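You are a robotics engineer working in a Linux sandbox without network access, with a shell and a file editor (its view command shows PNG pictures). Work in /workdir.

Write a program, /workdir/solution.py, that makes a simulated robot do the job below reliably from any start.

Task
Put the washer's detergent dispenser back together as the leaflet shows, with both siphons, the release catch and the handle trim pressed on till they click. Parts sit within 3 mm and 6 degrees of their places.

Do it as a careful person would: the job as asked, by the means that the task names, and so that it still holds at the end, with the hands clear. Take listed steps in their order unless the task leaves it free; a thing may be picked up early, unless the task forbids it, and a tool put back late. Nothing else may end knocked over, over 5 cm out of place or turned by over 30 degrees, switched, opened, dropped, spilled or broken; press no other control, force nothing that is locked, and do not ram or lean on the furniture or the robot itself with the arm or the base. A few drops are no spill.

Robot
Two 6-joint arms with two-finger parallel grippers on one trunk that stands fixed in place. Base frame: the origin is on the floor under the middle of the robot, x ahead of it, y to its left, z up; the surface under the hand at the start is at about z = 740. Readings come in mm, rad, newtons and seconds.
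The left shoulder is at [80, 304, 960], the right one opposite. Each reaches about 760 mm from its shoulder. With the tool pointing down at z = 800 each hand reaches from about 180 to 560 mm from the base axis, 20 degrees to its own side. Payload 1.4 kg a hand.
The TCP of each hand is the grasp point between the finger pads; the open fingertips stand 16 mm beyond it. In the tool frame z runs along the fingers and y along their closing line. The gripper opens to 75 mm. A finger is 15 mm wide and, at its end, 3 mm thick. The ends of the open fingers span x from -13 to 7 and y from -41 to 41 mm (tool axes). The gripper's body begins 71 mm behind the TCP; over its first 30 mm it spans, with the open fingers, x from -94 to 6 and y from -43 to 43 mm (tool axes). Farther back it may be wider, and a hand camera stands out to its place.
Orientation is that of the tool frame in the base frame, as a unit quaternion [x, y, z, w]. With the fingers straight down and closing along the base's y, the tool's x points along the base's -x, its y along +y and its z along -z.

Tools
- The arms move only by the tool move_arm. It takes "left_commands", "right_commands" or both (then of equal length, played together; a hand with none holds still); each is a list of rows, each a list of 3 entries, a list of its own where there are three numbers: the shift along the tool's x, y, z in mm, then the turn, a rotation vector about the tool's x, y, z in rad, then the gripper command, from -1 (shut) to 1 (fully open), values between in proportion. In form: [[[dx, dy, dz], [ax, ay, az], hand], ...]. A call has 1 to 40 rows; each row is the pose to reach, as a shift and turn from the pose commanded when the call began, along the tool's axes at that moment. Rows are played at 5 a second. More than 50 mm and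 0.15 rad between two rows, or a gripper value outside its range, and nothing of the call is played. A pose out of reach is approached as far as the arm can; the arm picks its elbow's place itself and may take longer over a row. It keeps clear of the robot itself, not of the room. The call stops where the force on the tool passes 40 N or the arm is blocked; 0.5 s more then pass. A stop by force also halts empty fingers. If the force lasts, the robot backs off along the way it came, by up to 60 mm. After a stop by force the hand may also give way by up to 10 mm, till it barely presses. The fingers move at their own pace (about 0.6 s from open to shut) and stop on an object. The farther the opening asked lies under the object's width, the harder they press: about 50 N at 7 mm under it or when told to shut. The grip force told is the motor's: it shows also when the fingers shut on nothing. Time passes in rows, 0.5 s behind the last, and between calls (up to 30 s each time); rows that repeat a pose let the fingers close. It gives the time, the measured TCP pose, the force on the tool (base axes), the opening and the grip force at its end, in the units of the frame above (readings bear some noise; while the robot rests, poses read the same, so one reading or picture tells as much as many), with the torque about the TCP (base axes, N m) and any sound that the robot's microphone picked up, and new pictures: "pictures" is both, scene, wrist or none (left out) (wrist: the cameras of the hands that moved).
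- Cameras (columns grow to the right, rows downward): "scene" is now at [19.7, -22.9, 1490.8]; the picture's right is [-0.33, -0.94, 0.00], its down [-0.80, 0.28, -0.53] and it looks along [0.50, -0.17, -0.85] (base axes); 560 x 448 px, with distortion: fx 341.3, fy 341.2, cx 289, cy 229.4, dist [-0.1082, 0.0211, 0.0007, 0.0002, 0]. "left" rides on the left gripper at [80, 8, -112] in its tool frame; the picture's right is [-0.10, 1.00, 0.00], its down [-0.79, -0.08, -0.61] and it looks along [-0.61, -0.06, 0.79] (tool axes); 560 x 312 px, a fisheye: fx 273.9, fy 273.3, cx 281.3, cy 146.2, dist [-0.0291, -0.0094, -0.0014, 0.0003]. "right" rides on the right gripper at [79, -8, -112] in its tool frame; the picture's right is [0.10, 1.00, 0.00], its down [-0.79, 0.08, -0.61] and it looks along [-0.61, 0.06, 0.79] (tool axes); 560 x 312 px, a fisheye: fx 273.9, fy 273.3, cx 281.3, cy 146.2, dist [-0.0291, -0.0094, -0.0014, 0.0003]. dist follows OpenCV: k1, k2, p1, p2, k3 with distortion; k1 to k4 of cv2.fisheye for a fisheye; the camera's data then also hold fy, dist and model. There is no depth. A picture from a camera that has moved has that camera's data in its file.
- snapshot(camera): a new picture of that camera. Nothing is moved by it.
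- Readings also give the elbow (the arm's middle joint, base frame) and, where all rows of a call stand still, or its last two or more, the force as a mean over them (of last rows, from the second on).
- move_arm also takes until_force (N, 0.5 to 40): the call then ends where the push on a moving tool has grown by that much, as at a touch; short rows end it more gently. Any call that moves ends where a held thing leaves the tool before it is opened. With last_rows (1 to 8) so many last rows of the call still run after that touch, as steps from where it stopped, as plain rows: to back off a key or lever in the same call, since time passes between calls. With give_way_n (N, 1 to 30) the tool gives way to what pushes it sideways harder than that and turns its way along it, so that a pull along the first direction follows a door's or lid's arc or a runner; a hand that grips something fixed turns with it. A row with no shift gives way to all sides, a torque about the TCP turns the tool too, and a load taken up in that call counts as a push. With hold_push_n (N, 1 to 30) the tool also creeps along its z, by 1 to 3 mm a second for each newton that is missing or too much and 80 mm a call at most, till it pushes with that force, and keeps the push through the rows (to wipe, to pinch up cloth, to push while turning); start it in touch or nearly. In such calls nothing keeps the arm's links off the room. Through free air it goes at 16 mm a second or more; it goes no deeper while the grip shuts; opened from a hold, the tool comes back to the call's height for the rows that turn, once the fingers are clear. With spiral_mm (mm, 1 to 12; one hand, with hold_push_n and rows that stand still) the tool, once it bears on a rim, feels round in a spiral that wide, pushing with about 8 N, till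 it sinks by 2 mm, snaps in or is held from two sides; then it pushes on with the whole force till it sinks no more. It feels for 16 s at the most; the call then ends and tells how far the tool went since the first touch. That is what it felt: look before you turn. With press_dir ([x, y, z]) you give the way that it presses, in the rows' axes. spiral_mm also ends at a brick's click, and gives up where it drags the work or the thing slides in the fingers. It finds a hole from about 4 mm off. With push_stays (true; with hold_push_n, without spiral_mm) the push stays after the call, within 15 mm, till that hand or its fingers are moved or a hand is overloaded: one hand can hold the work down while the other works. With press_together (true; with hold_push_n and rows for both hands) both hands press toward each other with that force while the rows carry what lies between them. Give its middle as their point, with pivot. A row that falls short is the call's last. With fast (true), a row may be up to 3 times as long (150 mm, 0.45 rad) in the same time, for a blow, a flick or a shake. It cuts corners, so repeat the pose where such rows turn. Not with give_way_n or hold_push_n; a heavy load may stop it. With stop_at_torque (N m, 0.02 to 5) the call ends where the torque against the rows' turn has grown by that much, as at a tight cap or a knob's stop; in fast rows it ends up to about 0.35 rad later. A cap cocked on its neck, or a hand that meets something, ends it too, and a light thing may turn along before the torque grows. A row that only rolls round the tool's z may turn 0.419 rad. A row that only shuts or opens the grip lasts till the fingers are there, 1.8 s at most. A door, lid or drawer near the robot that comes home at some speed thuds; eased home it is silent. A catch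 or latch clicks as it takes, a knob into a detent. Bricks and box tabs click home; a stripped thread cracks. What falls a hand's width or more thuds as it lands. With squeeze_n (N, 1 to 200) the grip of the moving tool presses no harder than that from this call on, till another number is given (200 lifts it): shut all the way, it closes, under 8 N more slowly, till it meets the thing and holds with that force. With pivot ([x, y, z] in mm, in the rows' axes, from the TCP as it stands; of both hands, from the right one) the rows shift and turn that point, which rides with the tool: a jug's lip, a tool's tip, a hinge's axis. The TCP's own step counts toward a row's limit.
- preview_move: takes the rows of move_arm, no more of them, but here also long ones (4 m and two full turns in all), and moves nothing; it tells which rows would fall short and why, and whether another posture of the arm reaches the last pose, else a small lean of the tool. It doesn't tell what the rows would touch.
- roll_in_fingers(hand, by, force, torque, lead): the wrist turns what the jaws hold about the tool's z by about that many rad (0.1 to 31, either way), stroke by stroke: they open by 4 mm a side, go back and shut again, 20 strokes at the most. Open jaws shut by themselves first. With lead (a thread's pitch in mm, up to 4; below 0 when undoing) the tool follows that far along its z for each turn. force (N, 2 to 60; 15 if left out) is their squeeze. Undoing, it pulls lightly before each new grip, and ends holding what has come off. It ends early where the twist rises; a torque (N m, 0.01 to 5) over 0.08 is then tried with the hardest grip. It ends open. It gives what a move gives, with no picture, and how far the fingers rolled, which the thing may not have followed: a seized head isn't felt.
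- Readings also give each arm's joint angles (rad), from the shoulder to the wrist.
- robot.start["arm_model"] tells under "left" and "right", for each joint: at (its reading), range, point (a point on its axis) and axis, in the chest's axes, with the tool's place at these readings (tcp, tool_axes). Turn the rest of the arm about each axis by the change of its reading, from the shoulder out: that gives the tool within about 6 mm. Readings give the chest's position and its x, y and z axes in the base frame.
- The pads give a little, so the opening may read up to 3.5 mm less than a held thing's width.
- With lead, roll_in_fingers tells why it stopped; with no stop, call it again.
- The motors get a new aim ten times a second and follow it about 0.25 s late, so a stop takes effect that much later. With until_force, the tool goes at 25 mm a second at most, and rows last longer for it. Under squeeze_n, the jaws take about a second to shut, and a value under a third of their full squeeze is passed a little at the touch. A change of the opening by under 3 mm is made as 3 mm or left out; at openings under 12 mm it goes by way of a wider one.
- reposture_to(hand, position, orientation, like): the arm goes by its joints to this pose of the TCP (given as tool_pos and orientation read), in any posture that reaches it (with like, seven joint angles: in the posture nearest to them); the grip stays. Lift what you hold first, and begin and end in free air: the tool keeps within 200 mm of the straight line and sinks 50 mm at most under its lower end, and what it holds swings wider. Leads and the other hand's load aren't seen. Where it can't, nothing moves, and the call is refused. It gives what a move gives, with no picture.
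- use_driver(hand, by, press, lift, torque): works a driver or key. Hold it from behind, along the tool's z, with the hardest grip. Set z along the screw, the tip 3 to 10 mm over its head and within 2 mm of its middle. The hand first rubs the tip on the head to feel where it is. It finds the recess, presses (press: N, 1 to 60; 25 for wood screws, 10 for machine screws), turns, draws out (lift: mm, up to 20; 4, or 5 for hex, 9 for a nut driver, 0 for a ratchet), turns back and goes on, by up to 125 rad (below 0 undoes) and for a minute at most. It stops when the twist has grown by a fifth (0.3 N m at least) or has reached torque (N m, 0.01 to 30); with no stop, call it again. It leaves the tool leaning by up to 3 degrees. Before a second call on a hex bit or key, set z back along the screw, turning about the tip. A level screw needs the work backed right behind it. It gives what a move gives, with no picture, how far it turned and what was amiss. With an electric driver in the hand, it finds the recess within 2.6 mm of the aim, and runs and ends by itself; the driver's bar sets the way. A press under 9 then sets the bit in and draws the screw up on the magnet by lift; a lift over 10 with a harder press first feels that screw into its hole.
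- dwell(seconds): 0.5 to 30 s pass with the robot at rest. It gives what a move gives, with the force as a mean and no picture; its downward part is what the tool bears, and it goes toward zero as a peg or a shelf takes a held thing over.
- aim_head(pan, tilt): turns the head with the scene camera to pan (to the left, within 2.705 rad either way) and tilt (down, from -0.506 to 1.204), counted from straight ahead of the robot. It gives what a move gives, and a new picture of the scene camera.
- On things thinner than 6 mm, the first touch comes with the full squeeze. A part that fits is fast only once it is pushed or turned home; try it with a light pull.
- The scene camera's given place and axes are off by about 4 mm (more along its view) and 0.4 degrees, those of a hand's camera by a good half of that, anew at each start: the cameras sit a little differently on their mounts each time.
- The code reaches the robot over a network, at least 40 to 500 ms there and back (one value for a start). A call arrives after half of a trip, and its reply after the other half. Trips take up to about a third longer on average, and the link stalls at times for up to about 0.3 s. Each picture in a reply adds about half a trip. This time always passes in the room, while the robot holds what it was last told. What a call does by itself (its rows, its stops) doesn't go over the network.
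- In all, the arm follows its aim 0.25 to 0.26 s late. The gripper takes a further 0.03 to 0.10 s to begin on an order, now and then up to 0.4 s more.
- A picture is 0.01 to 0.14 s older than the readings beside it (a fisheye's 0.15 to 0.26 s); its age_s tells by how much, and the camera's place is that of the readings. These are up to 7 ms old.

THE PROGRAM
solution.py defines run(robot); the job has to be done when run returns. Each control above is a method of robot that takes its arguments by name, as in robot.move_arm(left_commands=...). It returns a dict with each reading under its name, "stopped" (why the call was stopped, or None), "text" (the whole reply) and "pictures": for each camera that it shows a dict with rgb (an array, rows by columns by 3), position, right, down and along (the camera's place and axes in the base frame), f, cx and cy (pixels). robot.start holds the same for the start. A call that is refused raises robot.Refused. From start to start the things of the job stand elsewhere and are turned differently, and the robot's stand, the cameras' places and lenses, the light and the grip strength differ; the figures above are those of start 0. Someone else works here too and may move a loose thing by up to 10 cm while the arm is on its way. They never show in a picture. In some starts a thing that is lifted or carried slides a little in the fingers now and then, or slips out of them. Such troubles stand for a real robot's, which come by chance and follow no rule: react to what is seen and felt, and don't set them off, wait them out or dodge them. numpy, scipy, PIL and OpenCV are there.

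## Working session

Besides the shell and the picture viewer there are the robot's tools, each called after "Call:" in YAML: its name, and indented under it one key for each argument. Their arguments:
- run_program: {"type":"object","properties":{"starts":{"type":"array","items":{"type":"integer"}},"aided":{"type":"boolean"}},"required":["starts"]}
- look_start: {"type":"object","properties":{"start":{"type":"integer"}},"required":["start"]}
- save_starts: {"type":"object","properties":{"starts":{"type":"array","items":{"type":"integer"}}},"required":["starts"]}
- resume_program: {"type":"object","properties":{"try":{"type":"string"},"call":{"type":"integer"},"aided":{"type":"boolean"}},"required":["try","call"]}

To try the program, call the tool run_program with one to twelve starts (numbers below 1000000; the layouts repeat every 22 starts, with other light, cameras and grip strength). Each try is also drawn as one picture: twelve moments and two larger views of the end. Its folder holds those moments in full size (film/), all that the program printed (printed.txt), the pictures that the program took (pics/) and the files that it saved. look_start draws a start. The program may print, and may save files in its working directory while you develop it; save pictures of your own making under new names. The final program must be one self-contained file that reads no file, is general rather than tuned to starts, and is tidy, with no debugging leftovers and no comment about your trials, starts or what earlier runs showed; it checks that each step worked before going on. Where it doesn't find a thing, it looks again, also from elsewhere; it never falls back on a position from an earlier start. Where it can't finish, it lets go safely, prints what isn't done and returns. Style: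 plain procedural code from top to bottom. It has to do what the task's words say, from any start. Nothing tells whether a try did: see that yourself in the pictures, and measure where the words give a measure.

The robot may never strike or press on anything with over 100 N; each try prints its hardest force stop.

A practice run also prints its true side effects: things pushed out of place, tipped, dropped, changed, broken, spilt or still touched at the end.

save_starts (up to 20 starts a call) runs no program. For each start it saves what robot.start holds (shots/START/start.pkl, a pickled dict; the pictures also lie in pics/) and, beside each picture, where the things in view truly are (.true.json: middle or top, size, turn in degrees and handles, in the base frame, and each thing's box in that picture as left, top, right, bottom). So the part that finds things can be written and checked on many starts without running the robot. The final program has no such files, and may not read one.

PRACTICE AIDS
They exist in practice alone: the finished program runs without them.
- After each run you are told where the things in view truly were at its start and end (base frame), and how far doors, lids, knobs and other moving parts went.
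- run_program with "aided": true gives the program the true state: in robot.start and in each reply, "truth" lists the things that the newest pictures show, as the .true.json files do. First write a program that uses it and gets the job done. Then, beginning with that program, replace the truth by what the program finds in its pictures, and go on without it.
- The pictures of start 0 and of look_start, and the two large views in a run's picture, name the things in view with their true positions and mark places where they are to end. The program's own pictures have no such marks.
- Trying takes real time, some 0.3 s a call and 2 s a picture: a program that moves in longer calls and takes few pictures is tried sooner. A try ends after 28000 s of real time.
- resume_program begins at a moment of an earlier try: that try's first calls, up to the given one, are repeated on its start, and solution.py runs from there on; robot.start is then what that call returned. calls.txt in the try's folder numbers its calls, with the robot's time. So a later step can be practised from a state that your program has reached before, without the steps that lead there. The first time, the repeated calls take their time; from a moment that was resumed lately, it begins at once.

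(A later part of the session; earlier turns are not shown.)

```bash
cd /workdir && cat src/p3*.py src/p4*.py
```

```text
# ---------------------------------------------------------------- pictures

BLOOM = 0.4  # pixels by which glare and blur may widen or narrow an outline all round
SHRINK = 0.6  # mm by which gloss and rounded edges may make a thing look smaller or larger


def project(view, points):
    """Pixels of points given in the camera's frame."""
    k, x, y, z = view['dist'], points[..., 0], points[..., 1], points[..., 2]
    if view['model'] == 'fisheye':
        r = np.hypot(x, y) + 1e-9
        t = np.minimum(np.arctan2(r, z), 1.5)
        scale = t * (1 + t ** 2 * (k[0] + t ** 2 * (k[1] + t ** 2 * (k[2] + t ** 2 * k[3])))) / r
        a, b = x * scale, y * scale
    else:
        x, y = np.clip(x / np.maximum(z, 1), -2, 2), np.clip(y / np.maximum(z, 1), -2, 2)
        r = x * x + y * y
        scale = 1 + r * (k[0] + r * (k[1] + r * k[4]))
        a = x * scale + 2 * k[2] * x * y + k[3] * (r + 2 * x * x)
        b = y * scale + 2 * k[3] * x * y + k[2] * (r + 2 * y * y)
    return np.stack([view['f'] * a + view['cx'], view['fy'] * b + view['cy']], -1)


def rays(view, pixels):
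    """Directions in the camera's frame in which the pixels look."""
    matrix = np.array([[view['f'], 0, view['cx']], [0, view['fy'], view['cy']], [0, 0, 1]])
    undistort = cv2.fisheye.undistortPoints if view['model'] == 'fisheye' else cv2.undistortPoints
    flat = undistort(np.array(pixels, float).reshape(-1, 1, 2), matrix, np.array(view['dist'], float))[:, 0]
    return unit(np.c_[flat, np.ones(len(flat))]).reshape(np.shape(pixels)[:-1] + (3,))


def sample(image, pixels):
    flat = pixels.reshape(-1, 2).astype(np.float32)
    grid = np.pad(flat, ((0, 500 - len(flat) % 500), (0, 0))).reshape(-1, 500, 2)
    values = cv2.remap(image, grid, None, cv2.INTER_LINEAR, borderMode=cv2.BORDER_REPLICATE)
    return values.reshape((-1,) + image.shape[2:])[:len(flat)].reshape(pixels.shape[:-1] + image.shape[2:])


def in_picture(view, pixels, border=4):
    rows, columns = view['rgb'].shape[:2]
    fits = (pixels > border).all(-1) & (pixels[..., 0] < columns - 1 - border) & (pixels[..., 1] < rows - 1 - border)
    if view['model'] == 'fisheye':
        fits &= np.linalg.norm(pixels - (view['cx'], view['cy']), axis=-1) < 265
    return fits


def make_view(picture):
    """A picture with its camera's pose and its colours balanced on the grey gripper or on the white things."""
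    view = dict(picture, maps={}, screens=[])
    axes = np.array([picture['right'], picture['down'], picture['along']]).T
    view['pose'] = pose(picture['position'], Rotation.from_matrix(axes).as_matrix())
    view['colour'] = rgb = picture['rgb'].astype(np.float32)
    if picture['model'] == 'fisheye':
        neutral = rgb[-40:-10, 220:340].reshape(-1, 3).mean(0)
    else:
        pixels = rgb.reshape(-1, 3)
        pixels = pixels[pixels.max(1) < 252]
        neutral = np.median(pixels[pixels.sum(1) >= np.percentile(pixels.sum(1), 85)], 0)
    view['log'] = np.log(cv2.GaussianBlur(rgb, (0, 0), 0.5) * (neutral.mean() / neutral).astype(np.float32) + 8)
    return view


def likeness(view, name):
    """A map that is about 1 higher on the named thing than around it."""
    if name not in view['maps']:
        log = view['log']
        a, b = log[..., 0] - log[..., 1], log[..., 2] - log[..., 1]
        strength = np.hypot(a, b)
        if name in HUES:
            low, high = HUES[name]
            off = np.abs((np.degrees(np.arctan2(b, a)) - (low + high) / 2 + 180) % 360 - 180) - (high - low) / 2
            value = np.clip((strength - (0.33 if name == 'blue siphon' else 0.2)) / 0.35, 0, 1) * np.clip(1 - off / 8, 0, 1)
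        elif name == 'fingers':
            value = -log.mean(2) / 0.3
        elif name == 'front panel':
            value = (0.45 * log[..., 1] + 2.2 * np.clip(a - b, -0.5, 0.05) - 2 * np.clip(strength - 0.35, 0, 0.4)) / 0.5
        else:
            value = (log[..., 1] + 1.2 * np.clip(a - b, -0.5, 0.05) - 2 * np.clip(strength - 0.35, 0, 0.4)) / 0.5
        view['maps'][name] = value.astype(np.float32)
    return view['maps'][name]


def ray_hits(boxes, starts, ways, reach, grow=-0.05):
    ways = np.where(np.abs(ways) < 1e-9, 1e-9, ways)[:, None]
    t1, t2 = (boxes[:, 0::2] - grow - starts[:, None]) / ways, (boxes[:, 1::2] + grow - starts[:, None]) / ways
    enter, leave = np.minimum(t1, t2).max(-1), np.maximum(t1, t2).min(-1)
    return ((enter < leave) & (leave > 0) & (enter < reach)).any(1)


def screened(view, thing, points):
    """Which points of a thing (both in the camera's frame) lie behind the fingers, other things or what rides on it."""
    hidden = np.zeros(len(points), bool)
    for kind, T, body in view['screens']:
        T = inv(thing @ T) if kind == 'rider' else T
        eye, local = T[:3, 3], apply(T, points)
        if kind != 'planes':
            hidden |= ray_hits(body, local + unit(eye - local) * 2.5, eye - local, 1, 1.2)
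        else:
            start, rate = local @ body[:, :3].T + body[:, 3] - 0.8, (eye - local) @ body[:, :3].T
            t = -start / np.where(np.abs(rate) < 1e-9, 1e-9, rate)
            enter, leave = np.where(rate < 0, t, 0).max(1), np.where(rate >= 0, t, 1).min(1)
            hidden |= np.maximum(enter, 0) < np.minimum(leave, 1)
    return hidden


def outline(view, name, T):
    """The edges in sight of a thing at pose T in the camera's frame.

    Gives their points (the thing's frame), pixels, normals in the picture, whether the thing's likeness
    falls off along that normal, and the share of its edges that is in sight.
    """
    shape, eye = SHAPE[name], inv(T)[:3, 3]
    edges = [shape['edges']]
    for x, y, radius, low, high in shape['cylinders']:
        toward = np.array([eye[0] - x, eye[1] - y, 0])
        spread = np.arccos(min(1, radius / np.linalg.norm(toward)))
        for sign in (-1, 1):
            out = turn(Z * sign * spread) @ unit(toward)
            edges.append([[out * radius + (x, y, z), Z, unit(toward), 2 * out - unit(toward)]
                          for z in np.arange(low + 2, high - 1.9, shape['spacing'] * 0.7)])
    point, along, a, b = np.concatenate(edges).transpose(1, 0, 2)
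    sight = unit(eye - point)
    face_a, face_b = np.sum(sight * a, 1), np.sum(sight * b, 1)
    keep = (np.maximum(face_a, face_b) > 0.12) & ~ray_hits(shape['opaque'], point, eye - point, 1)
    out = a + b
    if name == 'dispenser':
        out = np.where(a[:, 2:] > 0.5, b, a)
        keep &= (np.maximum(a[:, 2], b[:, 2]) > 0.5) & (point[:, 2] > 38)
        border = np.ones(len(point), bool)
    else:
        border = (face_a * face_b <= 0) & ~ray_hits(shape['opaque'], point + out * 0.8, -sight, 1e3)
        if name == 'handle trim':
            top = np.where(a[:, 2] > 0.5, face_a, np.where(b[:, 2] > 0.5, face_b, -1)) > 0.12
            out, border, keep = np.where(a[:, 2:] > 0.5, b, a), top, keep & top
    if name in ROUNDING:
        square = np.abs(np.sum(a * b, 1)) < 0.01
        rounded = np.abs(along[:, 1]) > 0.5 if name in PLATES else square & (np.minimum(a[:, 2], b[:, 2]) > -0.5)
        bulge = unit(np.abs(face_b)[:, None] * a + np.abs(face_a)[:, None] * b) - a - b
        point, keep = point + ROUNDING[name] * bulge * rounded[:, None], keep & (border | ~rounded)
    point, along, out, border = point[keep], along[keep], out[keep], border[keep]
    seen = apply(T, point)
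    pixel = project(view, seen)
    tangent = project(view, apply(T, point + along * 0.1)) - pixel
    normal = unit(tangent[:, ::-1] * (-1, 1))
    normal *= np.where(np.sum((project(view, apply(T, point + out * 0.1)) - pixel) * normal, 1) < 0, -1, 1)[:, None]
    clear = in_picture(view, pixel) & ~screened(view, T, seen)
    return point[clear], pixel[clear], normal[clear], border[clear], clear.sum() / max(len(clear), 1)


def either_way(view, name):
    """Whether the thing may be lighter or darker than what is behind it, as the white panel is from close by."""
    return name == 'front panel' and view['model'] == 'fisheye'


def contrast(view, name, pixel, normal, shifts, blur):
    """How well an outline parts the thing's likeness from its surroundings, for each shift in the picture."""
    key = (name, blur)
    if key not in view['maps']:
        view['maps'][key] = cv2.GaussianBlur(likeness(view, name), (0, 0), blur)
    image, at, gap = view['maps'][key], pixel + shifts[:, None], normal * (0.7 + blur)
    drop = (sample(image, at - gap) - sample(image, at + gap)) / 0.6
    return np.clip(np.maximum(drop, -1.5 * drop) if either_way(view, name) else drop, -0.5, 1).mean(1)


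def search(view, name, guesses, stiffness, reach, step=2.0):
    """Slides each guess (camera frame) by up to reach pixels, on the way that a stiffness matrix makes easiest.

    Gives rows of score, slid pose and guess, best first.
    """
    line = np.arange(-np.ceil(reach / step), np.ceil(reach / step) + 1) * step
    shifts = np.stack(np.meshgrid(line, line), -1).reshape(-1, 2)
    found = []
    for T in guesses:
        _, pixel, normal, border, share = outline(view, name, T)
        pixel, normal = (pixel, normal) if either_way(view, name) else (pixel[border], normal[border])
        if len(pixel) < 8:
            continue
        some = np.linspace(0, len(pixel) - 1, min(len(pixel), 140)).astype(int)
        scores = contrast(view, name, pixel[some], normal[some], shifts, step * 0.5)
        scores -= 0.04 * np.sum((shifts / (reach + step)) ** 2, 1)
        centre = apply(T, SHAPE[name]['middle'])
        ray = rays(view, project(view, centre) + shifts[scores.argmax()])
        slide = ray * (ray @ stiffness @ centre) / (ray @ stiffness @ ray) - centre
        found.append((scores.max() * min(1, 0.4 + 1.5 * share), shifted(T, slide), T))
    return sorted(found, key=lambda item: -item[0])


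def edge_offsets(view, name, pixel, normal, border, reach):
    """For each edge point the distance along its normal to the edge in the picture, and a weight."""
    steps = np.arange(-reach - 1, reach + 1.01, 0.5)
    line = pixel[:, None] + steps[:, None] * normal[:, None]
    aside = (normal[:, ::-1] * (-0.8, 0.8))[:, None]
    colour = sum(sample(view['colour'], line + k * aside) for k in (-1, 0, 1)) / 3
    slope = np.linalg.norm(colour[:, 2:] - colour[:, :-2], axis=2) / 1.73
    line, steps = line[:, 1:-1], steps[1:-1]
    like = likeness(view, name)
    inner, outer = sample(like, line - 1.8 * normal[:, None]), sample(like, line + 1.8 * normal[:, None])
    trust = np.clip((inner - outer) / 0.4, 0, 1)
    crease = np.clip(np.minimum(inner, outer) * 2, 0, 1) if name in HUES else np.ones_like(inner)
    trust = np.where(border[:, None], trust, 0.6 * crease * (reach < 2.6))
    trust = np.maximum(trust, 0.6 * either_way(view, name))
    peak = (slope[:, 1:-1] > slope[:, :-2]) & (slope[:, 1:-1] >= slope[:, 2:])
    merit = np.where(peak, np.sqrt(slope * 1.0)[:, 1:-1] * trust[:, 1:-1], 0) * np.exp(-0.5 * (steps[1:-1] / reach) ** 2)
    rows, best = np.arange(len(pixel)), merit.argmax(1) + 1
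    before, top, after = slope[rows, best - 1], slope[rows, best], slope[rows, best + 1]
    offset = steps[best] + np.clip(0.25 * (before - after) / np.minimum(before - 2 * top + after, -1e-6), -0.5, 0.5)
    return offset, np.clip((top - 2.5) / 12, 0, 1) * trust[rows, best] * (merit.max(1) > 0)


def refine(view, name, T, prior, information, reaches=(5, 4, 3, 2, 2, 1.5)):
    """Fits the thing's edges to the picture, held toward a prior pose (information: about the thing's own axes).

    Gives the pose in the camera's frame, the share of its border that fits, and what the picture tells of the pose.
    """
    fit, told = 0.0, np.zeros((6, 6))
    for reach in reaches:
        point, pixel, normal, border, in_sight = outline(view, name, T)
        if border.sum() < 8:
            return T, 0.0, told
        offset, weight = edge_offsets(view, name, pixel, normal, border, reach)
        nudges = np.diag([0.1, 0.1, 0.1, 0.002, 0.002, 0.002])
        rates = np.stack([np.sum((project(view, apply(T @ to_pose(n), point)) - pixel) * normal, 1) / n.sum() for n in nudges], 1)
        nearer = rates[:, :3] @ (inv(T)[:3, 3] - SHAPE[name]['middle'])
        rates, held = np.c_[rates, border * BLOOM, nearer * SHRINK / np.median(SHAPE[name]['size'])], block_diag(information, 1, 1)
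        away, step = np.r_[to_step(inv(prior) @ T), 0, 0], np.zeros(8)
        for width in (reach * 0.6, reach * 0.4, reach * 0.25, max(0.35, reach * 0.15)):
            miss = offset - rates @ step
            share = weight / (1 + (miss / width) ** 2) ** 1.5 / (0.5 + 0.25 * reach) ** 2
            told = rates.T @ (rates * share[:, None])
            step = np.linalg.solve(told + held, rates.T @ (share * offset) - held @ away)
        T, told = T @ to_pose(step[:6]), told[:6, :6]
        fit = np.mean((np.abs(offset - rates @ step) < 0.8)[border] * np.clip(weight[border] * 3, 0, 1))
    return T, fit * (1 if name == 'dispenser' else min(1, 0.3 + 2 * in_sight)), told


def spread(millimetres, degrees, frame=np.eye(4)):
    """Information matrix for standard deviations along and about the axes of a frame, given in the thing's own."""
    into = np.kron(np.eye(2), frame[:3, :3].T)
    into[:3, 3:] = frame[:3, :3].T @ np.cross(np.eye(3), frame[:3, 3]).T
    return into.T @ np.diag(1 / np.r_[np.broadcast_to(millimetres, 3), np.broadcast_to(degrees, 3) * DEG] ** 2) @ into


def gripper_screens(camera_in_tool, opening):
    screens = [('boxes', camera_in_tool, PALM)]
    for sign in (-1, 1):
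        for rows in (slice(0, 5), slice(4, 7), slice(6, 9)):
            planes = np.unique(ConvexHull(finger_corners(opening, sign, FINGER[rows])).equations.round(5), axis=0)
            screens.append(('planes', camera_in_tool, planes))
    return screens


# ---------------------------------------------------------------- moving

hands = {'left': {}, 'right': {}}
heard = {'click': False}


def true_pose_at(hand, read, drift=None):
    """Where the tool truly is at a reading; the drift is an offset of each joint and a shift of the whole arm."""
    drift = hands[hand]['drift'] if drift is None else drift
    return shifted(tool_for(hand, joints_for(hand, read)[0] + drift[:6]), drift[6:])


def reading_for(hand, T):
    drift = hands[hand]['drift']
    return tool_for(hand, joints_for(hand, shifted(T, -drift[6:]))[0] - drift[:6])


def tool(hand):
    return true_pose_at(hand, hands[hand]['read'])


def note(reply):
    for hand, state in hands.items():
        if hand + '_tool_pos' in reply:
            state['read'] = pose(reply[hand + '_tool_pos'], Rotation.from_quat(reply[hand + '_orientation']).as_matrix())
            state['width'], state['joints'] = reply[hand + '_gripper_width'], reply[hand + '_joint angles']
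    sounds = str(reply.get('heard'))
    heard['click'] = (heard['click'] or 'snap' in sounds or 'click' in sounds) and 'pop' not in sounds
    return reply


def take_aim(robot, hand):
    """Commands the pose where the hand is, for after a move that fell short nothing tells what is commanded."""
    state = hands[hand]
    state['aim'] = shifted(state['read'], Z * 3)
    try:
        note(robot.reposture_to(hand=hand, position=state['aim'][:3, 3].tolist(), like=list(state['joints']),
                                orientation=Rotation.from_matrix(state['aim'][:3, :3]).as_quat().tolist()))
    except robot.Refused:
        LOG('reposture refused')  # DEV
        state['aim'] = state['read']


def play(robot, hand, path, pictures='none'):
    """Sends the hand along poses as its motors read them; gives the last reply."""
    state = hands[hand]
    for first in range(0, len(path), 40):
        part = path[first:first + 40]
        steps = [to_step(inv(state['aim']) @ T) for T in part]
        rows = [[step[:3].tolist(), step[3:].tolist(), float(np.clip(state['opening'] / 37.5 - 1, -1, 1))] for step in steps]
        wanted = pictures if first + 40 >= len(path) else 'none'
        reply = note(robot.move_arm(**{hand + '_commands': rows}, pictures=wanted))
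        globals()['SENT'] = part[-1]; SAID(hand, reply)  # DEV
        state['aim'] = part[-1]
        state['short'] = bool(reply['stopped']) or 'out of reach' in reply['text']
        if state['short']:
            take_aim(robot, hand)
            return dict(reply, pictures={})
    return reply


def line(start, end, pace=25.0, swing=0.1):
    """Poses on the straight way between two poses, at most pace mm and swing rad apart."""
    step = to_step(inv(start) @ end)
    count = int(max(np.linalg.norm(step[:3]) / pace, np.linalg.norm(step[3:]) / swing)) + 1
    return [start @ to_pose(step * (k + 1) / count) for k in range(count)]


def arc(hand, start, end):
    """Poses on the way between two poses on which all joints turn evenly, easing in and out."""
    first, last = joints_for(hand, start)[0], joints_for(hand, end)[0]
    fine = np.array([tool_for(hand, q) for q in np.linspace(first, last, 13)])
    steps = np.array([to_step(inv(a) @ b) for a, b in zip(fine, fine[1:])])
    longest = max(np.linalg.norm(steps[:, :3], axis=1).max() / 32, np.linalg.norm(steps[:, 3:], axis=1).max() / 0.1)
    share = np.linspace(0, 1, int(12 * longest * 1.3) + 2)[1:]
    share = 0.4 * share + 0.6 * share ** 2 * (3 - 2 * share)
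    return [tool_for(hand, first + (last - first) * u) for u in share]


def lag(hand):
    """What turns a true pose near the present one into the pose to command for it."""
    return hands[hand]['aim'] @ inv(tool(hand))


def slide(robot, hand, target, pace=12.0, pictures='none'):
    """Moves the tool straight from where it truly is to a true pose."""
    path = line(hands[hand]['aim'], lag(hand) @ target, pace, pace / 200)
    return play(robot, hand, path + path[-1:], pictures)


def lower(robot, hand, depth, pace=3.0):
    """Lowers the aim straight down; the soft arm presses on whatever stops it. Gives how far the hand sank."""
    state = hands[hand]
    level, path = state['read'][2, 3], line(state['aim'], shifted(state['aim'], -Z * depth), pace)
    play(robot, hand, path + path[-1:] * 2)
    return level - state['read'][2, 3]


def touch_down(robot, hand, steps):
    """Lowers the hand by small steps till something holds it up."""
    for _ in range(steps):
        if lower(robot, hand, 4) < 1.5:
            break


def bear(robot, hand, force):
    """Makes the soft arm, held up where it is, bear with a force at its fingertips; gives the force that it feels."""
    state = hands[hand]
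    q = joints_for(hand, state['read'])[0]
    levers = np.array([apply(tool_for(hand, q + nudge) - tool_for(hand, q), Z * 12) / 1e-4 for nudge in np.eye(6) * 1e-4])
    target = tool_for(hand, q + levers @ force / JOINT_STIFFNESS)
    return np.array(play(robot, hand, line(state['aim'], target, 5) + [target] * 2)[hand + '_force'])


def set_jaws(robot, hand, opening):
    hands[hand]['opening'] = opening
    play(robot, hand, [hands[hand]['aim']] * 6)
```

```bash
cd /workdir && cat src/p5*.py src/p6*.py
```

```text
# ---------------------------------------------------------------- keeping track of things

places = {}
seated = {}
# The filter's state: the drift of each arm and the pose of each landmark.
OWN = {'left': slice(0, 9), 'right': slice(9, 18), 'dispenser': slice(18, 24), 'rest': slice(24, 30)}
landmarks = {}
doubt = np.zeros((30, 30))


def wake(robot):
    note(robot.start)
    for hand, state in hands.items():
        state.update(aim=state['read'], opening=75.0, load=None, grip=None, short=False, looks=0, drift=np.zeros(9))
        state.update(camera=inv(state['read']) @ make_view(robot.start['pictures'][hand])['pose'], mount_known=spread(2.5, 0.01))
        q = joints_for(hand, pose(arm_base(hand) + (380, 0, -130), DOWN))[0]
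        levers = np.array([(tool_for(hand, q + nudge) - tool_for(hand, q))[:3, 3] / 1e-4 for nudge in np.eye(6) * 1e-4]).T
        causes = np.block([[np.eye(6), np.zeros((6, 3))], [-levers, np.eye(3)]]) * np.r_[[1.3 * DEG] * 6, [3.0] * 3]
        doubt[OWN[hand], OWN[hand]] = causes @ causes.T


def place(name, T):
    places[name] = T
    if name == 'dispenser':
        places.update({part: T @ seat for part, seat in seated.items()})


def middle_of(name):
    return apply(places[name], SHAPE[name]['middle'])


def find_mount(hand, view):
    """Corrects the camera's place on the hand by the outline of the open fingers."""
    state = hands[hand]
    prior = inv(state['camera'])
    T, fit, told = refine(view, 'fingers', prior, prior, state['mount_known'], (12, 10, 7, 5, 3, 2, 1.5))
    if fit > 0.6:
        state['camera'], state['mount_known'] = inv(T), state['mount_known'] + told


def hand_view(robot, hand, reply):
    """The picture of the hand's camera, with its true pose and with the gripper as a screen."""
    state = hands[hand]
    if hand not in reply.get('pictures', {}):
        reply = note(robot.snapshot(camera=hand))
    view = make_view(reply['pictures'][hand])
    if state['width'] > 74.5 and state['mount_known'][2, 2] < 3:
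        find_mount(hand, view)
    view.update(hand=hand, pose=tool(hand) @ state['camera'], gripper=gripper_screens(state['camera'], state['width']))
    if state['load']:
        place(state['load'], tool(hand) @ state['held'])
    return view


def set_screens(view, name):
    """Makes everything but the named thing a screen in this view."""
    view['screens'] = list(view.get('gripper', []))
    for other, T in places.items():
        if name == 'dispenser' and other in seated:
            view['screens'].append(('rider', seated[other], SHAPE[other]['opaque']))
        elif other != name:
            view['screens'].append(('boxes', inv(T) @ view['pose'], SHAPE[other]['opaque']))


def best_fit(view, name, guesses, frame, reach, millimetres, degrees):
    """The best fit within reach mm of guesses that are sure to so many mm and degrees in a frame.

    Gives the pose, how well it fits and what the picture tells of it.
    """
    to_camera = inv(view['pose'])
    guesses, frame = [to_camera @ T for T in guesses], to_camera @ frame
    pixels = reach * view['f'] / np.linalg.norm(apply(guesses[0], SHAPE[name]['middle']))
    fits = [(guesses[0], 0.0, np.zeros((6, 6)))]
    for _, T, guess in search(view, name, guesses, spread(millimetres, 1, frame)[:3, :3], pixels, 1.0 + pixels / 20)[:3]:
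        fits.append(refine(view, name, T, guess, spread(millimetres, degrees, inv(guess) @ frame)))
        if fits[-1][1] > 0.85:
            break
    T, fit, told = max(fits, key=lambda item: item[1])
    return view['pose'] @ T, fit, told


def lengthwise_evidence(view, T):
    """What speaks for the dispenser's place along its long walls: its end walls and the coloured parts in it."""
    T = inv(view['pose']) @ T
    point, pixel, normal, border, _ = outline(view, 'dispenser', T)
    ends, evidence = np.abs(np.abs(point[:, 1]) - 93.5) < 1.6, 0.0
    if ends.any():
        offset, weight = edge_offsets(view, 'dispenser', pixel[ends], normal[ends], border[ends], 1.5)
        evidence = np.sum((np.abs(offset) < 0.8) * np.clip(3 * weight, 0, 1)) / 300
    for name in seated.keys() & HUES.keys():
        top = SHAPE[name]['skin'][SHAPE[name]['skin'][:, 2] + PARTS[name][0][2] > 50][::5]
        pixel = project(view, apply(T @ seated[name], top))
        evidence += 0.5 * np.sum(sample(likeness(view, name), pixel) * in_picture(view, pixel)) / len(top) if len(top) else 0
    return evidence


def see(view, name, reach=6.0, turns=(0,), loose=1.0, enough=0.5):
    """Looks for a thing that rests near its known place; notes the place and gives how well it fits."""
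    set_screens(view, name)
    frame, sure = pose(middle_of(name)), (np.array((2.5, 2.5, 1.5)) * loose, (0.6 * loose, 0.6 * loose, 5))
    best = best_fit(view, name, [turned(places[name], Z * angle * DEG, middle_of(name)) for angle in turns], frame, reach, *sure)
    along = (inv(places[name]) @ best[0])[1, 3]
    if name == 'dispenser' and (abs(along) > 3 or (reach > 6 and best[1] < 0.9)):
        steps = [step for step in (0, -6, 6, -13, 13) if abs(step) < reach]
        found = [best] + [best_fit(view, name, [best[0] @ pose(Y * (step - along))], frame, 2, *sure) for step in steps]
        best = max(found, key=lambda item: item[1] + lengthwise_evidence(view, item[0]) - abs((inv(places[name]) @ item[0])[1, 3]) / (12 * reach))
    T, fit, view['told'] = best
    if fit > enough:
        place(name, T)
    return fit


def see_load(view, in_full_sight=True, just_taken=False):
    """Measures how the held thing sits in the fingers, where it may have slid down or turned; gives how well it fits."""
    state, now = hands[view['hand']], tool(view['hand'])
    name, grip, to_camera = state['load'], state['grip'], inv(state['camera'])
    set_screens(view, name)
    firm = spread((0.6, 0.5, 1.5), (0.5, 0.7, 0.5), inv(grip))
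    T, fit, _ = refine(view, name, to_camera @ state['held'], to_camera @ grip, firm, (4, 3, 2, 2, 1.5))
    T = view['pose'] @ T
    for angles, wanted in (((0,), 0.9 if just_taken else 0.7), (range(-30, 31, 5), 0.55)):
        if fit < wanted and in_full_sight:
            guesses = [now @ pose(axes=turn(Y * angle * DEG)) @ grip for angle in angles]
            slid, better, _ = best_fit(view, name, guesses, now, 12, (1.5, 0.6, 3), (0.8, 1 + 2 * (len(angles) > 1), 0.8))
            shown = [outline(view, name, inv(view['pose']) @ guess)[3].sum() for guess in (T, slid)]
            rise = (apply(slid, SHAPE[name]['middle']) - apply(T, SHAPE[name]['middle']))[2]
            LOG('    slid? %.2f %.2f' % (fit, better), shown, fmt(inv(now) @ slid @ inv(grip)))  # DEV
            if better > 0.7 and better * min(shown[1] / max(shown[0], 1), 1) > fit + 0.1 and (just_taken or rise < 0.5 or fit < 0.35):
                LOG('    SLID')  # DEV
                T, fit, state['grip'] = slid, better, inv(now) @ slid
    if fit > 0.45:
        state['held'] = inv(now) @ T
    place(name, now @ state['held'])
    return fit


def learn_drift(view, name):
    """One step of a Kalman filter that learns the joints' errors from a landmark that has just been seen."""
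    hand, own, T = view['hand'], OWN[name], places[name]
    state, seen = hands[hand], inv(view['pose']) @ T
    off = to_step(inv(landmarks[name]) @ T) if name in landmarks else np.full(6, np.inf)
    if np.linalg.norm(off[:2]) > (30 if state['looks'] < 2 else 9) or abs(off[5]) > 6 * DEG:
        mat = 1.5 * (name == 'dispenser')
        landmarks[name] = pose((*T[:2, 3], TABLE_Z + mat), turn(aligning(T[:3, 2], Z)) @ T[:3, :3])
        doubt[own], doubt[:, own] = 0, 0
        doubt[own, own] = inv(spread((30, 30, 0.5 + mat), (0.2 + mat / 4, 0.2 + mat / 4, 10)))

    def miss(change):
        camera = true_pose_at(hand, state['read'], state['drift'] + change[OWN[hand]]) @ state['camera']
        return to_step(inv(landmarks[name] @ to_pose(change[own])) @ camera @ seen)

    base = miss(np.zeros(30))
    rates = np.stack([(miss(nudge) - base) / 1e-4 for nudge in np.eye(30) * 1e-4], 1)
    noise = inv(view['told'] + spread(50, 20)) + inv(spread(1.5, 0.3))
    gain = doubt @ rates.T @ inv(rates @ doubt @ rates.T + noise)
    change = -gain @ base
    doubt[:] -= gain @ rates @ doubt
    for side in hands:
        hands[side]['drift'] = hands[side]['drift'] + change[OWN[side]]
    for mark in landmarks:
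        landmarks[mark] = landmarks[mark] @ to_pose(change[OWN[mark]])
    state['looks'] += 1
    view['pose'] = tool(hand) @ state['camera']
    place(name, view['pose'] @ seen)


def see_landmarks(view):
    """Learns from the dispenser and the slotted rest where they are near and in good sight."""
    rough = hands[view['hand']]['looks'] == 0
    for name in ('dispenser', 'rest'):
        if name in places and np.linalg.norm(middle_of(name) - view['pose'][:3, 3]) < 330:
            set_screens(view, name)
            if outline(view, name, inv(view['pose']) @ places[name])[4] > 0.3:
                if see(view, name, 30 if rough else 14, (-4, 0, 4), 6 if rough else 3, 0.75) > 0.75:
                    learn_drift(view, name)


# ---------------------------------------------------------------- the room

CELL, MAP_CORNER, MAP_SHAPE = 2.0, np.array([-100.0, -900.0]), (620, 900)
GRID = np.dstack([*(np.indices(MAP_SHAPE) * CELL + MAP_CORNER[:, None, None] + CELL / 2), np.full(MAP_SHAPE, TABLE_Z)])
room = {'bare': np.zeros(MAP_SHAPE, bool), 'floor': np.full(MAP_SHAPE, TABLE_Z + 160, np.float32)}
ruled_out = []


def cells(points):
    index = ((points[..., :2] - MAP_CORNER) / CELL).astype(int)
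    return np.clip(index[..., 0], 0, MAP_SHAPE[0] - 1), np.clip(index[..., 1], 0, MAP_SHAPE[1] - 1)


def disc(radius):
    size = 2 * int(round(radius / CELL)) + 1
    return cv2.getStructuringElement(cv2.MORPH_ELLIPSE, (size, size))


def hull_of(mask):
    return cv2.fillConvexPoly(np.zeros(mask.shape, np.uint8), cv2.convexHull(cv2.findNonZero(mask.astype(np.uint8))), 1) > 0


def ground_under(points):
    """The cells under the hull of some points."""
    mask = np.zeros(MAP_SHAPE, bool)
    mask[cells(points)] = True
    return hull_of(mask)


def blue_of_table(view):
    blue = cv2.GaussianBlur(view['log'][..., 2] - view['log'][..., 0], (0, 0), 1) > 0.2
    _, labels, sizes, _ = cv2.connectedComponentsWithStats(cv2.morphologyEx(blue.astype(np.uint8), cv2.MORPH_OPEN, disc(4)))
    return labels == 1 + sizes[1:, cv2.CC_STAT_AREA].argmax()


def see_table(view):
    """Notes where the table is bare and how far it goes. Beyond it and the robot there may be walls."""
    pixels = project(view, apply(inv(view['pose']), GRID.reshape(-1, 3))).reshape(*MAP_SHAPE, 2)
    room['bare'] |= (sample(blue_of_table(view).astype(np.float32), pixels) > 0.5) & in_picture(view, pixels)
    room['table'] = hull_of(room['bare'])
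    x, y = GRID[..., 0], np.abs(GRID[..., 1])
    room['floor'] = np.where(hull_of(room['table'] | ((x < 300) & (y < 530))), TABLE_Z, 1400).astype(np.float32)
    room['floor'][(x < 160) & (y < 410)] = 895


def heights(things, floor=None):
    """The height of whatever stands on each cell."""
    top = (room['floor'] if floor is None else floor).copy()
    for name, T in things.items():
        points = apply(T, SHAPE[name]['skin'])
        np.maximum.at(top, cells(points), points[:, 2].astype(np.float32))
    return top


def resting(name, up, yaw, spot):
    """The pose of a thing that rests with its middle over a spot, on the table or on the slotted rest."""
    R, level = turn(Z * yaw) @ turn(aligning(np.array(up, float) + 1e-9 * X, Z)), TABLE_Z
    if name in PARTS and 'rest' in places and (np.abs(apply(inv(places['rest']), (*spot[:2], level))[:2]) < (100, 65)).all():
        level += 6
    middle, lowest = R @ SHAPE[name]['middle'], (SHAPE[name]['corners'] @ R[2]).min()
    return pose((spot[0] - middle[0], spot[1] - middle[1], level - lowest), R)


def settle(name):
    """Sets the place of a thing down on the nearest of its ways to rest."""
    R = places[name][:3, :3]
    if name in SIPHONS and abs(R[2, 2]) < 0.7:
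        R = np.array([Z, unit(np.cross(R[:, 2], Z)), unit(R[:, 2] * (1, 1, 0))]).T
    up = max(RESTS[name], key=lambda up: R[2] @ up)
    spin = turn(aligning(R @ up, Z)) @ R @ resting(name, up, 0, (0, 0))[:3, :3].T
    place(name, resting(name, up, np.arctan2(spin[1, 0], spin[0, 0]), middle_of(name)))


def likely_spots(view, name):
    """Points over the table where the picture shows something of the thing's colour that isn't yet known."""
    like, table = likeness(view, name), blue_of_table(view)
    weight = like.copy() if name in HUES else (~table & (like > np.median(like[table]) + 0.4)).astype(np.float32)
    known = [(T, SHAPE[other]['corners']) for other, T in places.items()
             if other != name and (other != 'rest' or name == 'handle trim') and (name not in HUES or other == 'leaflet')]
    if name in HUES and 'dispenser' in places:
        known += [(places['dispenser'], skin((x - 8, x + 8, y - 8, y + 8, low, high), 99)) for x, y, _, low, high in POSTS]
    for T, corners in known:
        cv2.fillConvexPoly(weight, cv2.convexHull(project(view, apply(inv(view['pose']) @ T, corners)).astype(np.int32)), 0)
    width = np.sort(SHAPE[name]['size'])[1] * view['f'] / (view['pose'][2, 3] - TABLE_Z + 100)
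    weight = cv2.GaussianBlur(weight * hull_of(table), (0, 0), min(width / 4, 3 if name in HUES else 8))
    level, least, spots = TABLE_Z + min(SHAPE[name]['size'][2] / 2, 130), max(0.04, 0.25 * weight.max()), []
    while weight.max() > least and len(spots) < 24:
        pixel = cv2.minMaxLoc(weight)[3]
        cv2.circle(weight, pixel, int(np.clip(width / 2, 9, 30)), 0, -1)
        ray, eye = view['pose'][:3, :3] @ rays(view, pixel), view['pose'][:3, 3]
        if ray[2] < -0.3:
            spots.append(eye + ray * (level - eye[2]) / ray[2])
    return spots


def may_lie(name, T):
    """Whether a thing may lie so: not under or behind the leaflet, nor where a close look has not found it."""
    middle = apply(T, SHAPE[name]['middle'])
    x, y, _ = apply(inv(places['leaflet']), middle) if name != 'leaflet' and 'leaflet' in places else np.full(3, np.inf)
    return not (abs(x) < 235 and y > -15) and all(np.linalg.norm(middle - spot) > 25 for spot in ruled_out)


def locate(view, name, spots, reach, ups):
    """Tries every turn of the thing, in each way to rest, within reach mm of the spots; gives the best fit and its pose."""
    set_screens(view, name)
    to_camera, size = inv(view['pose']), SHAPE[name]['size'].max()
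    scale = view['f'] / np.linalg.norm(spots[0] - view['pose'][:3, 3])
    step, count = np.clip(max(size / 25, reach / 20) * scale, 1.2, 6), 36 if size > 80 else 18
    fits, level = [(0.0, 0.0, resting(name, ups[0], 0, spots[0]))], spread((30, 30, 2), 1, to_camera)[:3, :3]
    for up in ups:
        guesses = [to_camera @ resting(name, up, yaw, spot) for spot in spots for yaw in np.arange(count) * 2 * np.pi / count]
        found = [view['pose'] @ T for _, T, _ in search(view, name, guesses, level, reach * scale, step)]
        for T in [T for T in found if may_lie(name, T)][:8 if len(ups) == 1 else 5]:
            middle = apply(T, SHAPE[name]['middle'])
            turns = [turned(T, Z * angle / count, middle) for angle in (-2, 0, 2)]
            T, fit, _ = best_fit(view, name, turns, pose(middle), 6 / scale, (8, 8, 2), (0.8, 0.8, 5))
            fits.append((fit + sum(row[0] for row in search(view, name, [to_camera @ T], level, 0, 1.5)), fit, T))
    return max(fits, key=lambda item: item[0])[1:]


def see_room(view, names):
    """Looks for the named things in a picture that shows much of the table."""
    for name in names:
        spots, reach = likely_spots(view, name), np.clip(np.sort(SHAPE[name]['size'])[1] / 2, 14, 70)
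        best = 0.5
        for ups in (RESTS[name][:1], RESTS[name][1:]):
            if spots and ups and best < 0.7:
                fit, T = locate(view, name, spots, reach, ups)
                if fit > best:
                    best, places[name] = fit + 0.1 * (fit < 0.6), T
                    settle(name)
        LOG('room', name, '%.2f' % best, middle_of(name) if name in places else None)  # DEV
    plates = [middle_of(name) for name in PLATES if name in places]
    if 'rest' in names and 'rest' in places and plates and apply(inv(places['rest']), plates)[:, 1].mean() > 0:
        places['rest'] = places['rest'] @ HALF_TURN
```

```bash
cd /workdir && cat src/p7*.py
```

```text
# ---------------------------------------------------------------- planning

def finger_outline():
    """Points on one finger, with y counted outward from its pad."""
    points = []
    for z in (16, 12, 8, 4, 0, -4, -9, -14, -20, -26, -32, -38, -44, -50):
        back, thick = np.interp(-z, -FINGER[:, 0], FINGER[:, 1]), 2 + 0.39 * (16 - z)
        points += [(back, 0, z), (7.2, 0, z)] + [(x, thick, z) for x in np.linspace(back, 7.2, int((7.2 - back) / 9) + 2)]
    return np.array(points)


FINGER_POINTS = finger_outline()
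BODY_POINTS = np.concatenate([skin((-98, 8, -52, 52, -100, -56), 22), skin((66, 96, -22, 22, -130, -98), 22),
                              skin((8, 66, -20, 20, -125, -104), 30), skin((-85, 0, -40, 40, -260, -130), 45)])
DISPENSER_GROUND = skin((-96, 96, -112, 96, 0, 0), 12)
STEP_COST = 1.2
LEAST_STEEP = -0.3  # how far down the fingers have to point at least
grasps = {}


def finger_points(openings):
    points = FINGER_POINTS + np.asarray(openings, float)[..., None, None] * Y / 2
    return np.concatenate([points, points * (1, -1, 1)], -2)


def grasps_of(name):
    """All ways to hold a thing: the tool's pose in the thing's frame, the point held, the width there and a cost."""
    if name not in grasps:
        found = []
        for point, axis, width, cost in HOLDS[name]:
            for closing in (np.array(axis), -np.array(axis)):
                for angle in np.arange(-130, 131, 10):
                    R = np.array([np.cross(Z, closing), closing, -Z]).T @ turn(Y * angle * DEG)
                    for depth in (2, 4.5, 7, 10):
                        T = pose(point + R[:, 2] * (depth - 16), R)
                        points = np.concatenate([finger_points(width + 4), finger_points(width + 16), BODY_POINTS])
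                        if not within(SHAPE[name]['bulk'] + (-1.2, 1.2) * 3, apply(T, points)).any():
                            found.append((T, point, width, cost + 0.03 * (10 - depth)))
        grasps[name] = dict(zip(('tool', 'point', 'width', 'cost'), map(np.array, zip(*found))))
    return grasps[name]


def obstacles(things):
    """Height maps in which the things are widened by a little and by a good margin."""
    top = heights(things)
    return cv2.dilate(top, disc(2)), cv2.dilate(top, disc(12))


def all_but(*names):
    return {name: T for name, T in places.items() if name not in names}


def headroom(points, top):
    return (points[..., 2] - top[cells(points)]).min(-1)


def arm_cost(hand, T, lift):
    """How awkward it is for the arm to reach these tool poses and to rise from them."""
    T = shifted(T, -hands[hand]['drift'][6:])
    joints, margin = joints_for(hand, T)
    margin = np.minimum(margin, joints_for(hand, shifted(T, Z * lift))[1])
    lean, across = np.arccos(np.clip(-T[..., 2, 2], -1, 1)), np.clip(np.abs(joints[..., 0]) - 0.85, 0, 2) / 0.4
    return np.where(margin > 0.06, (lean / (55 * DEG)) ** 2 + across ** 2 + 1.2 * np.clip(1 - margin / 0.3, 0, 1) ** 2, np.inf)


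def crowding(T, widths, maps, gaps):
    """How tight it is round the hand at these poses, and by how much the fingers can best open there."""
    costs, best = np.full(len(T), np.inf), np.zeros(len(T))
    for first in range(0, len(T), 500):
        some = np.arange(first, min(first + 500, len(T)))
        body = headroom(apply(T[some], BODY_POINTS), maps[1])
        some, body = some[body > 6], body[body > 6]
        for gap in gaps:
            points = apply(T[some], finger_points(np.minimum(widths[some] + gap, 75)))
            free = headroom(points, maps[0]) > 1.0
            some, body, points = some[free], body[free], points[free]
            costs[some] = 0.4 * (headroom(points, maps[1]) < 0) + 0.5 * np.clip(1 - body / 25, 0, 1) + 0.05 * (gaps[-1] - gap)
            best[some] = gap
    return costs, best


def holding_costs(name, poses, maps, lift=45, gaps=(8, 16, 24)):
    """For each hand, pose of the thing and grasp: the cost of holding it so. Also the gap for the fingers."""
    grasp = grasps_of(name)
    costs, gap = np.full((2, len(poses), len(grasp['cost'])), np.inf, np.float32), np.zeros((len(poses), len(grasp['cost'])), np.float32)
    for at, thing in enumerate(poses):
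        T = thing @ grasp['tool']
        by = np.nonzero((np.abs(T[:, 2, 1]) < 0.06) & (T[:, 2, 2] < LEAST_STEEP))[0]
        arm = np.array([arm_cost(hand, T[by], lift) for hand in hands])
        by, arm = by[np.isfinite(arm).any(0)], arm[:, np.isfinite(arm).any(0)]
        tight, gap[at, by] = crowding(T[by], grasp['width'][by], maps, gaps)
        costs[:, at, by] = arm + tight + grasp['cost'][by] / 2
    return costs, gap


def picking_costs(name, maps):
    """For each hand and grasp: the cost of taking the thing from its place, the tool's pose on it and the opening.

    Out at the arm's reach the fingers may meet a loose thing askew; it then turns into line as they shut.
    A plate that lies flat is taken by the very tips.
    """
    grasp, place = grasps_of(name), places[name]
    lift = 55 if name in PLATES else 40
    costs, gap = holding_costs(name, place[None], maps, lift)
    costs, tools, opening = costs[:, 0], np.array([grasp['tool']] * 2), np.array([grasp['width'] + gap[0]] * 2)
    T = place @ grasp['tool']
    usable = np.nonzero((np.abs(T[:, 2, 1]) < 0.06) & (T[:, 2, 2] < LEAST_STEEP))[0]
    yaws, tilts = (np.union1d(angles, np.negative(angles)) for angles in SKEWS.get(name, ((0,), (0,))))
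    point, along = apply(place, grasp['point'][usable]), np.cross(T[usable, :3, 1], Z)
    for awkward, yaw, tilt in sorted((0.8 + (yaw / 25) ** 2 + (tilt / 15) ** 2, yaw, tilt) for yaw in yaws for tilt in tilts):
        if awkward > costs.min() + 2.4:
            break
        R = turn(Z * yaw * DEG) @ turn(along * tilt * DEG)
        askew = pose(point - (R @ point[..., None])[..., 0], R) @ T[usable]
        wide = grasp['width'][usable] + 0.5 * (abs(yaw) + abs(tilt))
        askew[:, 2, 3] += np.clip(TABLE_Z + 1.2 - apply(askew, finger_points(wide + 8))[..., 2].min(1), 0, 7 if name in PLATES else 2.5 + abs(tilt) / 6)
        tight, gap = crowding(askew, wide, maps, (8, 16))
        for k, hand in enumerate(hands):
            cost = arm_cost(hand, askew, lift) + tight + grasp['cost'][usable] / 2 + awkward
            better = cost < costs[k, usable]
            chosen = usable[better]
            costs[k, chosen], tools[k, chosen], opening[k, chosen] = cost[better], inv(place) @ askew[better], (wide + gap)[better]
    return costs, tools, np.minimum(opening, 75)


def seats_of(name):
    """The poses in the dispenser's frame in which the part is home."""
    count = 12 if name in SIPHONS else 1 if name == 'front panel' else 2
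    return pose(PARTS[name][0], turn(np.arange(count)[:, None] * Z * 2 * np.pi / count))


def seat_crowding(name):
    """For each seat and grasp: how tight it is round the hand in the dispenser, and the gap that the fingers can open by."""
    body, order, grasp = pose((500, 0, TABLE_Z)), list(PARTS), grasps_of(name)
    things = {other: body @ seats_of(other)[0] for other in order[:order.index(name)]}
    top = heights(dict(things, dispenser=body), np.full(MAP_SHAPE, TABLE_Z, np.float32))
    T = shifted((body @ seats_of(name)[:, None] @ grasp['tool']).reshape(-1, 4, 4), -Z * 4)
    costs, gap = np.full(len(T), np.inf), np.zeros(len(T))
    upright = T[:, 2, 2] < (-0.9 if name in CLICKING else -0.5)
    widths = np.tile(grasp['width'], len(seats_of(name)))[upright]
    costs[upright], gap[upright] = crowding(T[upright], widths, (cv2.dilate(top, disc(1)), cv2.dilate(top, disc(10))), (1, 5, 9))
    costs[gap < 5] = np.inf
    return costs.reshape(-1, len(grasp['cost'])), gap.reshape(-1, len(grasp['cost']))


def seating_costs(name, bodies, maps):
    """For each hand, pose of the dispenser, seat and grasp: the cost of fitting the part so."""
    grasp, (tight, _) = grasps_of(name), seat_crowding(name)
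    seat, by = np.nonzero(np.isfinite(tight))
    tools, back = np.unique((seats_of(name)[seat] @ grasp['tool'][by]).round(4) + 0.0, axis=0, return_inverse=True)
    costs = np.zeros((2, len(bodies), len(tools)), np.float32)
    for at, body in enumerate(bodies):
        T = body @ tools
        lean = np.arccos(np.clip(-T[:, 2, 2], -1, 1))
        blocked = headroom(apply(T, BODY_POINTS[::3]), maps[1]) < 6
        for k, hand in enumerate(hands):
            cost = arm_cost(hand, T, PARTS[name][1] + 35) + (lean / (30 * DEG)) ** 2
            if name in CLICKING:
                # To press, the arm needs short levers, and room toward the trunk for the pose that it is then sent to.
                out = np.linalg.norm((T[:, :3, 3] - arm_base(hand))[:, :2], axis=-1)
                cost += (out / 480) ** 2 + np.clip((345 - T[:, 0, 3]) / 22, 0, 5) ** 2
            costs[k, at] = np.where(blocked, np.inf, cost)
    return costs[:, :, back.ravel()] + (tight[seat, by] + grasp['cost'][by]).astype(np.float32), seat, by


def footprint(name):
    low, high = SHAPE[name]['corners'].min(0), SHAPE[name]['corners'].max(0)
    return skin(np.c_[low, high], max(12, SHAPE[name]['size'].max() / 12))


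def distance_to(mask):
    return cv2.distanceTransform((~mask).astype(np.uint8), cv2.DIST_L2, 3) * CELL


def room_to_take_plates():
    """The cells that a hand covers low down when it takes the plates, which may stand far out, in the easiest way."""
    mask = np.zeros(MAP_SHAPE, bool)
    for name in PLATES:
        if name in places and name not in seated:
            costs, tools, _ = picking_costs(name, obstacles(all_but('dispenser', *PARTS)))
            points = apply(places[name] @ tools[np.unravel_index(costs.argmin(), costs.shape)], BODY_POINTS)
            if np.isfinite(costs.min()) and points[:, 2].min() < TABLE_Z + 95:
                mask |= ground_under(points[points[:, 2] < TABLE_Z + 95])
    return mask


def free_poses(name, keep_clear):
    """Ways to put the part down on bare table, with a cost for being near other things or walls."""
    space = distance_to((heights(all_but(name)) > TABLE_Z) | ~room['bare'] | keep_clear)
    spots = [(x, y) for x in range(250, 620, 45) for y in range(-495, 500, 45) if space[cells(np.array((x, y)))] > 25]
    ups = RESTS[name][:1] if name in PLATES or name == 'front panel' else RESTS[name]
    poses = np.array([resting(name, up, yaw, spot) for spot in spots for up in ups for yaw in np.arange(12) * np.pi / 6]).reshape(-1, 4, 4)
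    gap, walls = space[cells(apply(poses, footprint(name)))].min(1), distance_to(room['floor'] > 1000)[cells(poses[:, :3, 3])]
    costs = np.where(gap > 18, np.clip(1 - gap / 60, 0, 1) + np.clip(2.5 - walls / 60, 0, 2) + 1.5 * (name in PLATES), np.inf)
    chosen = np.random.default_rng(0).permutation(np.nonzero(np.isfinite(costs))[0])[:600]
    return poses[chosen], costs[chosen]


def cheapest_chain(pick, put, remaining, extra):
    """The first move of the cheapest chain of moves; gives its whole cost, the hand, the grasp and the pose's number.

    A chain ends at a pose for what remains to be done from there, and each pose on the way costs its extra.
    """
    for _ in range(3):
        onward = (put + (remaining + extra)[:, None]).min(1)
        remaining = np.minimum(remaining, (put + onward[:, None]).min((0, 2)) + STEP_COST)
    total = pick[:, None] + put + (remaining + extra)[:, None]
    hand, at, by = np.unravel_index(total.argmin(), total.shape)
    return total.min(), hand, by, at


def move_of(name, picking, hand, by, goal, gap, home):
    grasp = grasps_of(name)
    return {'name': name, 'hand': list(hands)[hand], 'pick': picking[1][hand, by], 'opening': picking[2][hand, by],
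            'held': grasp['tool'][by], 'point': grasp['point'][by], 'width': grasp['width'][by], 'goal': goal, 'gap': gap, 'home': home}


def plan_part(name, body, keep_clear=None):
    """The next move that brings a part toward its seat in the dispenser at this pose, or only aside from some cells."""
    maps, aside = obstacles(all_but(name)), keep_clear is not None
    picking = picking_costs(name, maps)
    seating, seat, by = seating_costs(name, body[None], obstacles(all_but('dispenser', name, *(PARTS if aside else seated))))
    direct = picking[0][:, by] + seating[:, 0]
    best, move = np.inf, None
    if not aside and np.isfinite(direct).any():
        best, (hand, k) = direct.min(), np.unravel_index(direct.argmin(), direct.shape)
        move = move_of(name, picking, hand, by[k], seats_of(name)[seat[k]], seat_crowding(name)[1][seat[k], by[k]], True)
    if best > picking[0].min() + seating.min() + STEP_COST + 0.6 or aside:
        poses, extra = free_poses(name, room_to_take_plates() | (keep_clear if aside else False))
        if len(poses):
            put, gap = holding_costs(name, poses, maps)
            remaining = (put[:, :, by] + seating).min((0, 2)) + STEP_COST
            cost, hand, grasp, at = cheapest_chain(picking[0], put, np.minimum(remaining, 50 if aside else np.inf), extra)
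            if cost < best:
                best, move = cost, move_of(name, picking, hand, grasp, poses[at], gap[at, grasp], False)
    LOG('plan', name, '%.1f' % best, describe(move))  # DEV
    return move


def plan_laying_by(hand):
    """A free place where the hand can put down what it holds, and the gap that the fingers can open by there."""
    state = hands[hand]
    poses, costs = free_poses(state['load'], room_to_take_plates())
    T = shifted(poses, Z * 2) @ inv(state['held'])
    tight, gap = crowding(T, np.full(len(T), state['width']), obstacles(all_but(state['load'])), (8, 16, 24))
    costs = costs + tight + arm_cost(hand, T, 45)
    return (poses[costs.argmin()], gap[costs.argmin()]) if np.isfinite(costs).any() else (state['origin'], 8)


def in_the_way(mask):
    """The loose parts that lie on or by some cells."""
    space = distance_to(mask)
    return [name for name in PARTS if name in places and name not in seated and space[cells(apply(places[name], footprint(name)))].min() < 18]


def plan_dispenser(worth):
    """The next move toward the pose where the dispenser is best worked on, if that is worth so much."""
    todo, needed = [name for name in PARTS if name not in seated], room_to_take_plates()
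    fixed = obstacles(all_but('dispenser', *PARTS))
    space = distance_to((fixed[0] > TABLE_Z) | ~room['table'] | needed)
    bodies = np.array([resting('dispenser', Z, yaw, (x, y)) for x in range(280, 530, 30) for y in range(-320, 321, 40)
                       for yaw in np.arange(18) * np.pi / 9])
    bodies = np.concatenate([places['dispenser'][None], bodies[space[cells(apply(bodies, DISPENSER_GROUND))].min(1) > 12]])
    ground = cells(apply(bodies, DISPENSER_GROUND))
    work, extra = 40.0 * needed[ground].any(1), np.full(len(bodies), STEP_COST)
    for name in todo:
        seating, _, by = seating_costs(name, bodies, fixed)
        pick = picking_costs(name, obstacles(all_but(name)))[0] if name in places else np.zeros((2, len(grasps_of(name)['cost'])))
        easiest = np.minimum(pick.min(1), 8)
        regrasped = np.minimum(easiest + STEP_COST + 1, easiest[::-1] + STEP_COST + 2.5) + 3 * (name in PLATES)
        work += np.minimum((np.minimum(pick[:, by], regrasped[:, None])[:, None] + seating).min((0, 2)), 40)
        if name in places:
            gap = distance_to(ground_under(apply(places[name], footprint(name))))[ground].min(1)
            work += 0.5 * np.clip(1 - gap / 50, 0, 1)
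            extra += (gap < 18) * (8 if name in PLATES else 4 if name == 'front panel' else 1.5)
    picking = picking_costs('dispenser', obstacles(all_but('dispenser')))
    put, gap = holding_costs('dispenser', bodies, fixed)
    cost, hand, by, at = cheapest_chain(picking[0], put, work, extra)
    LOG('work pose: stay %.1f move %.1f there %.1f' % (work[0], cost, work[at]))  # DEV
    if cost + worth >= work[0]:
        return None
    move = move_of('dispenser', picking, hand, by, bodies[at], gap[at, by], False)
    LOG(describe(move))  # DEV
    return move
```

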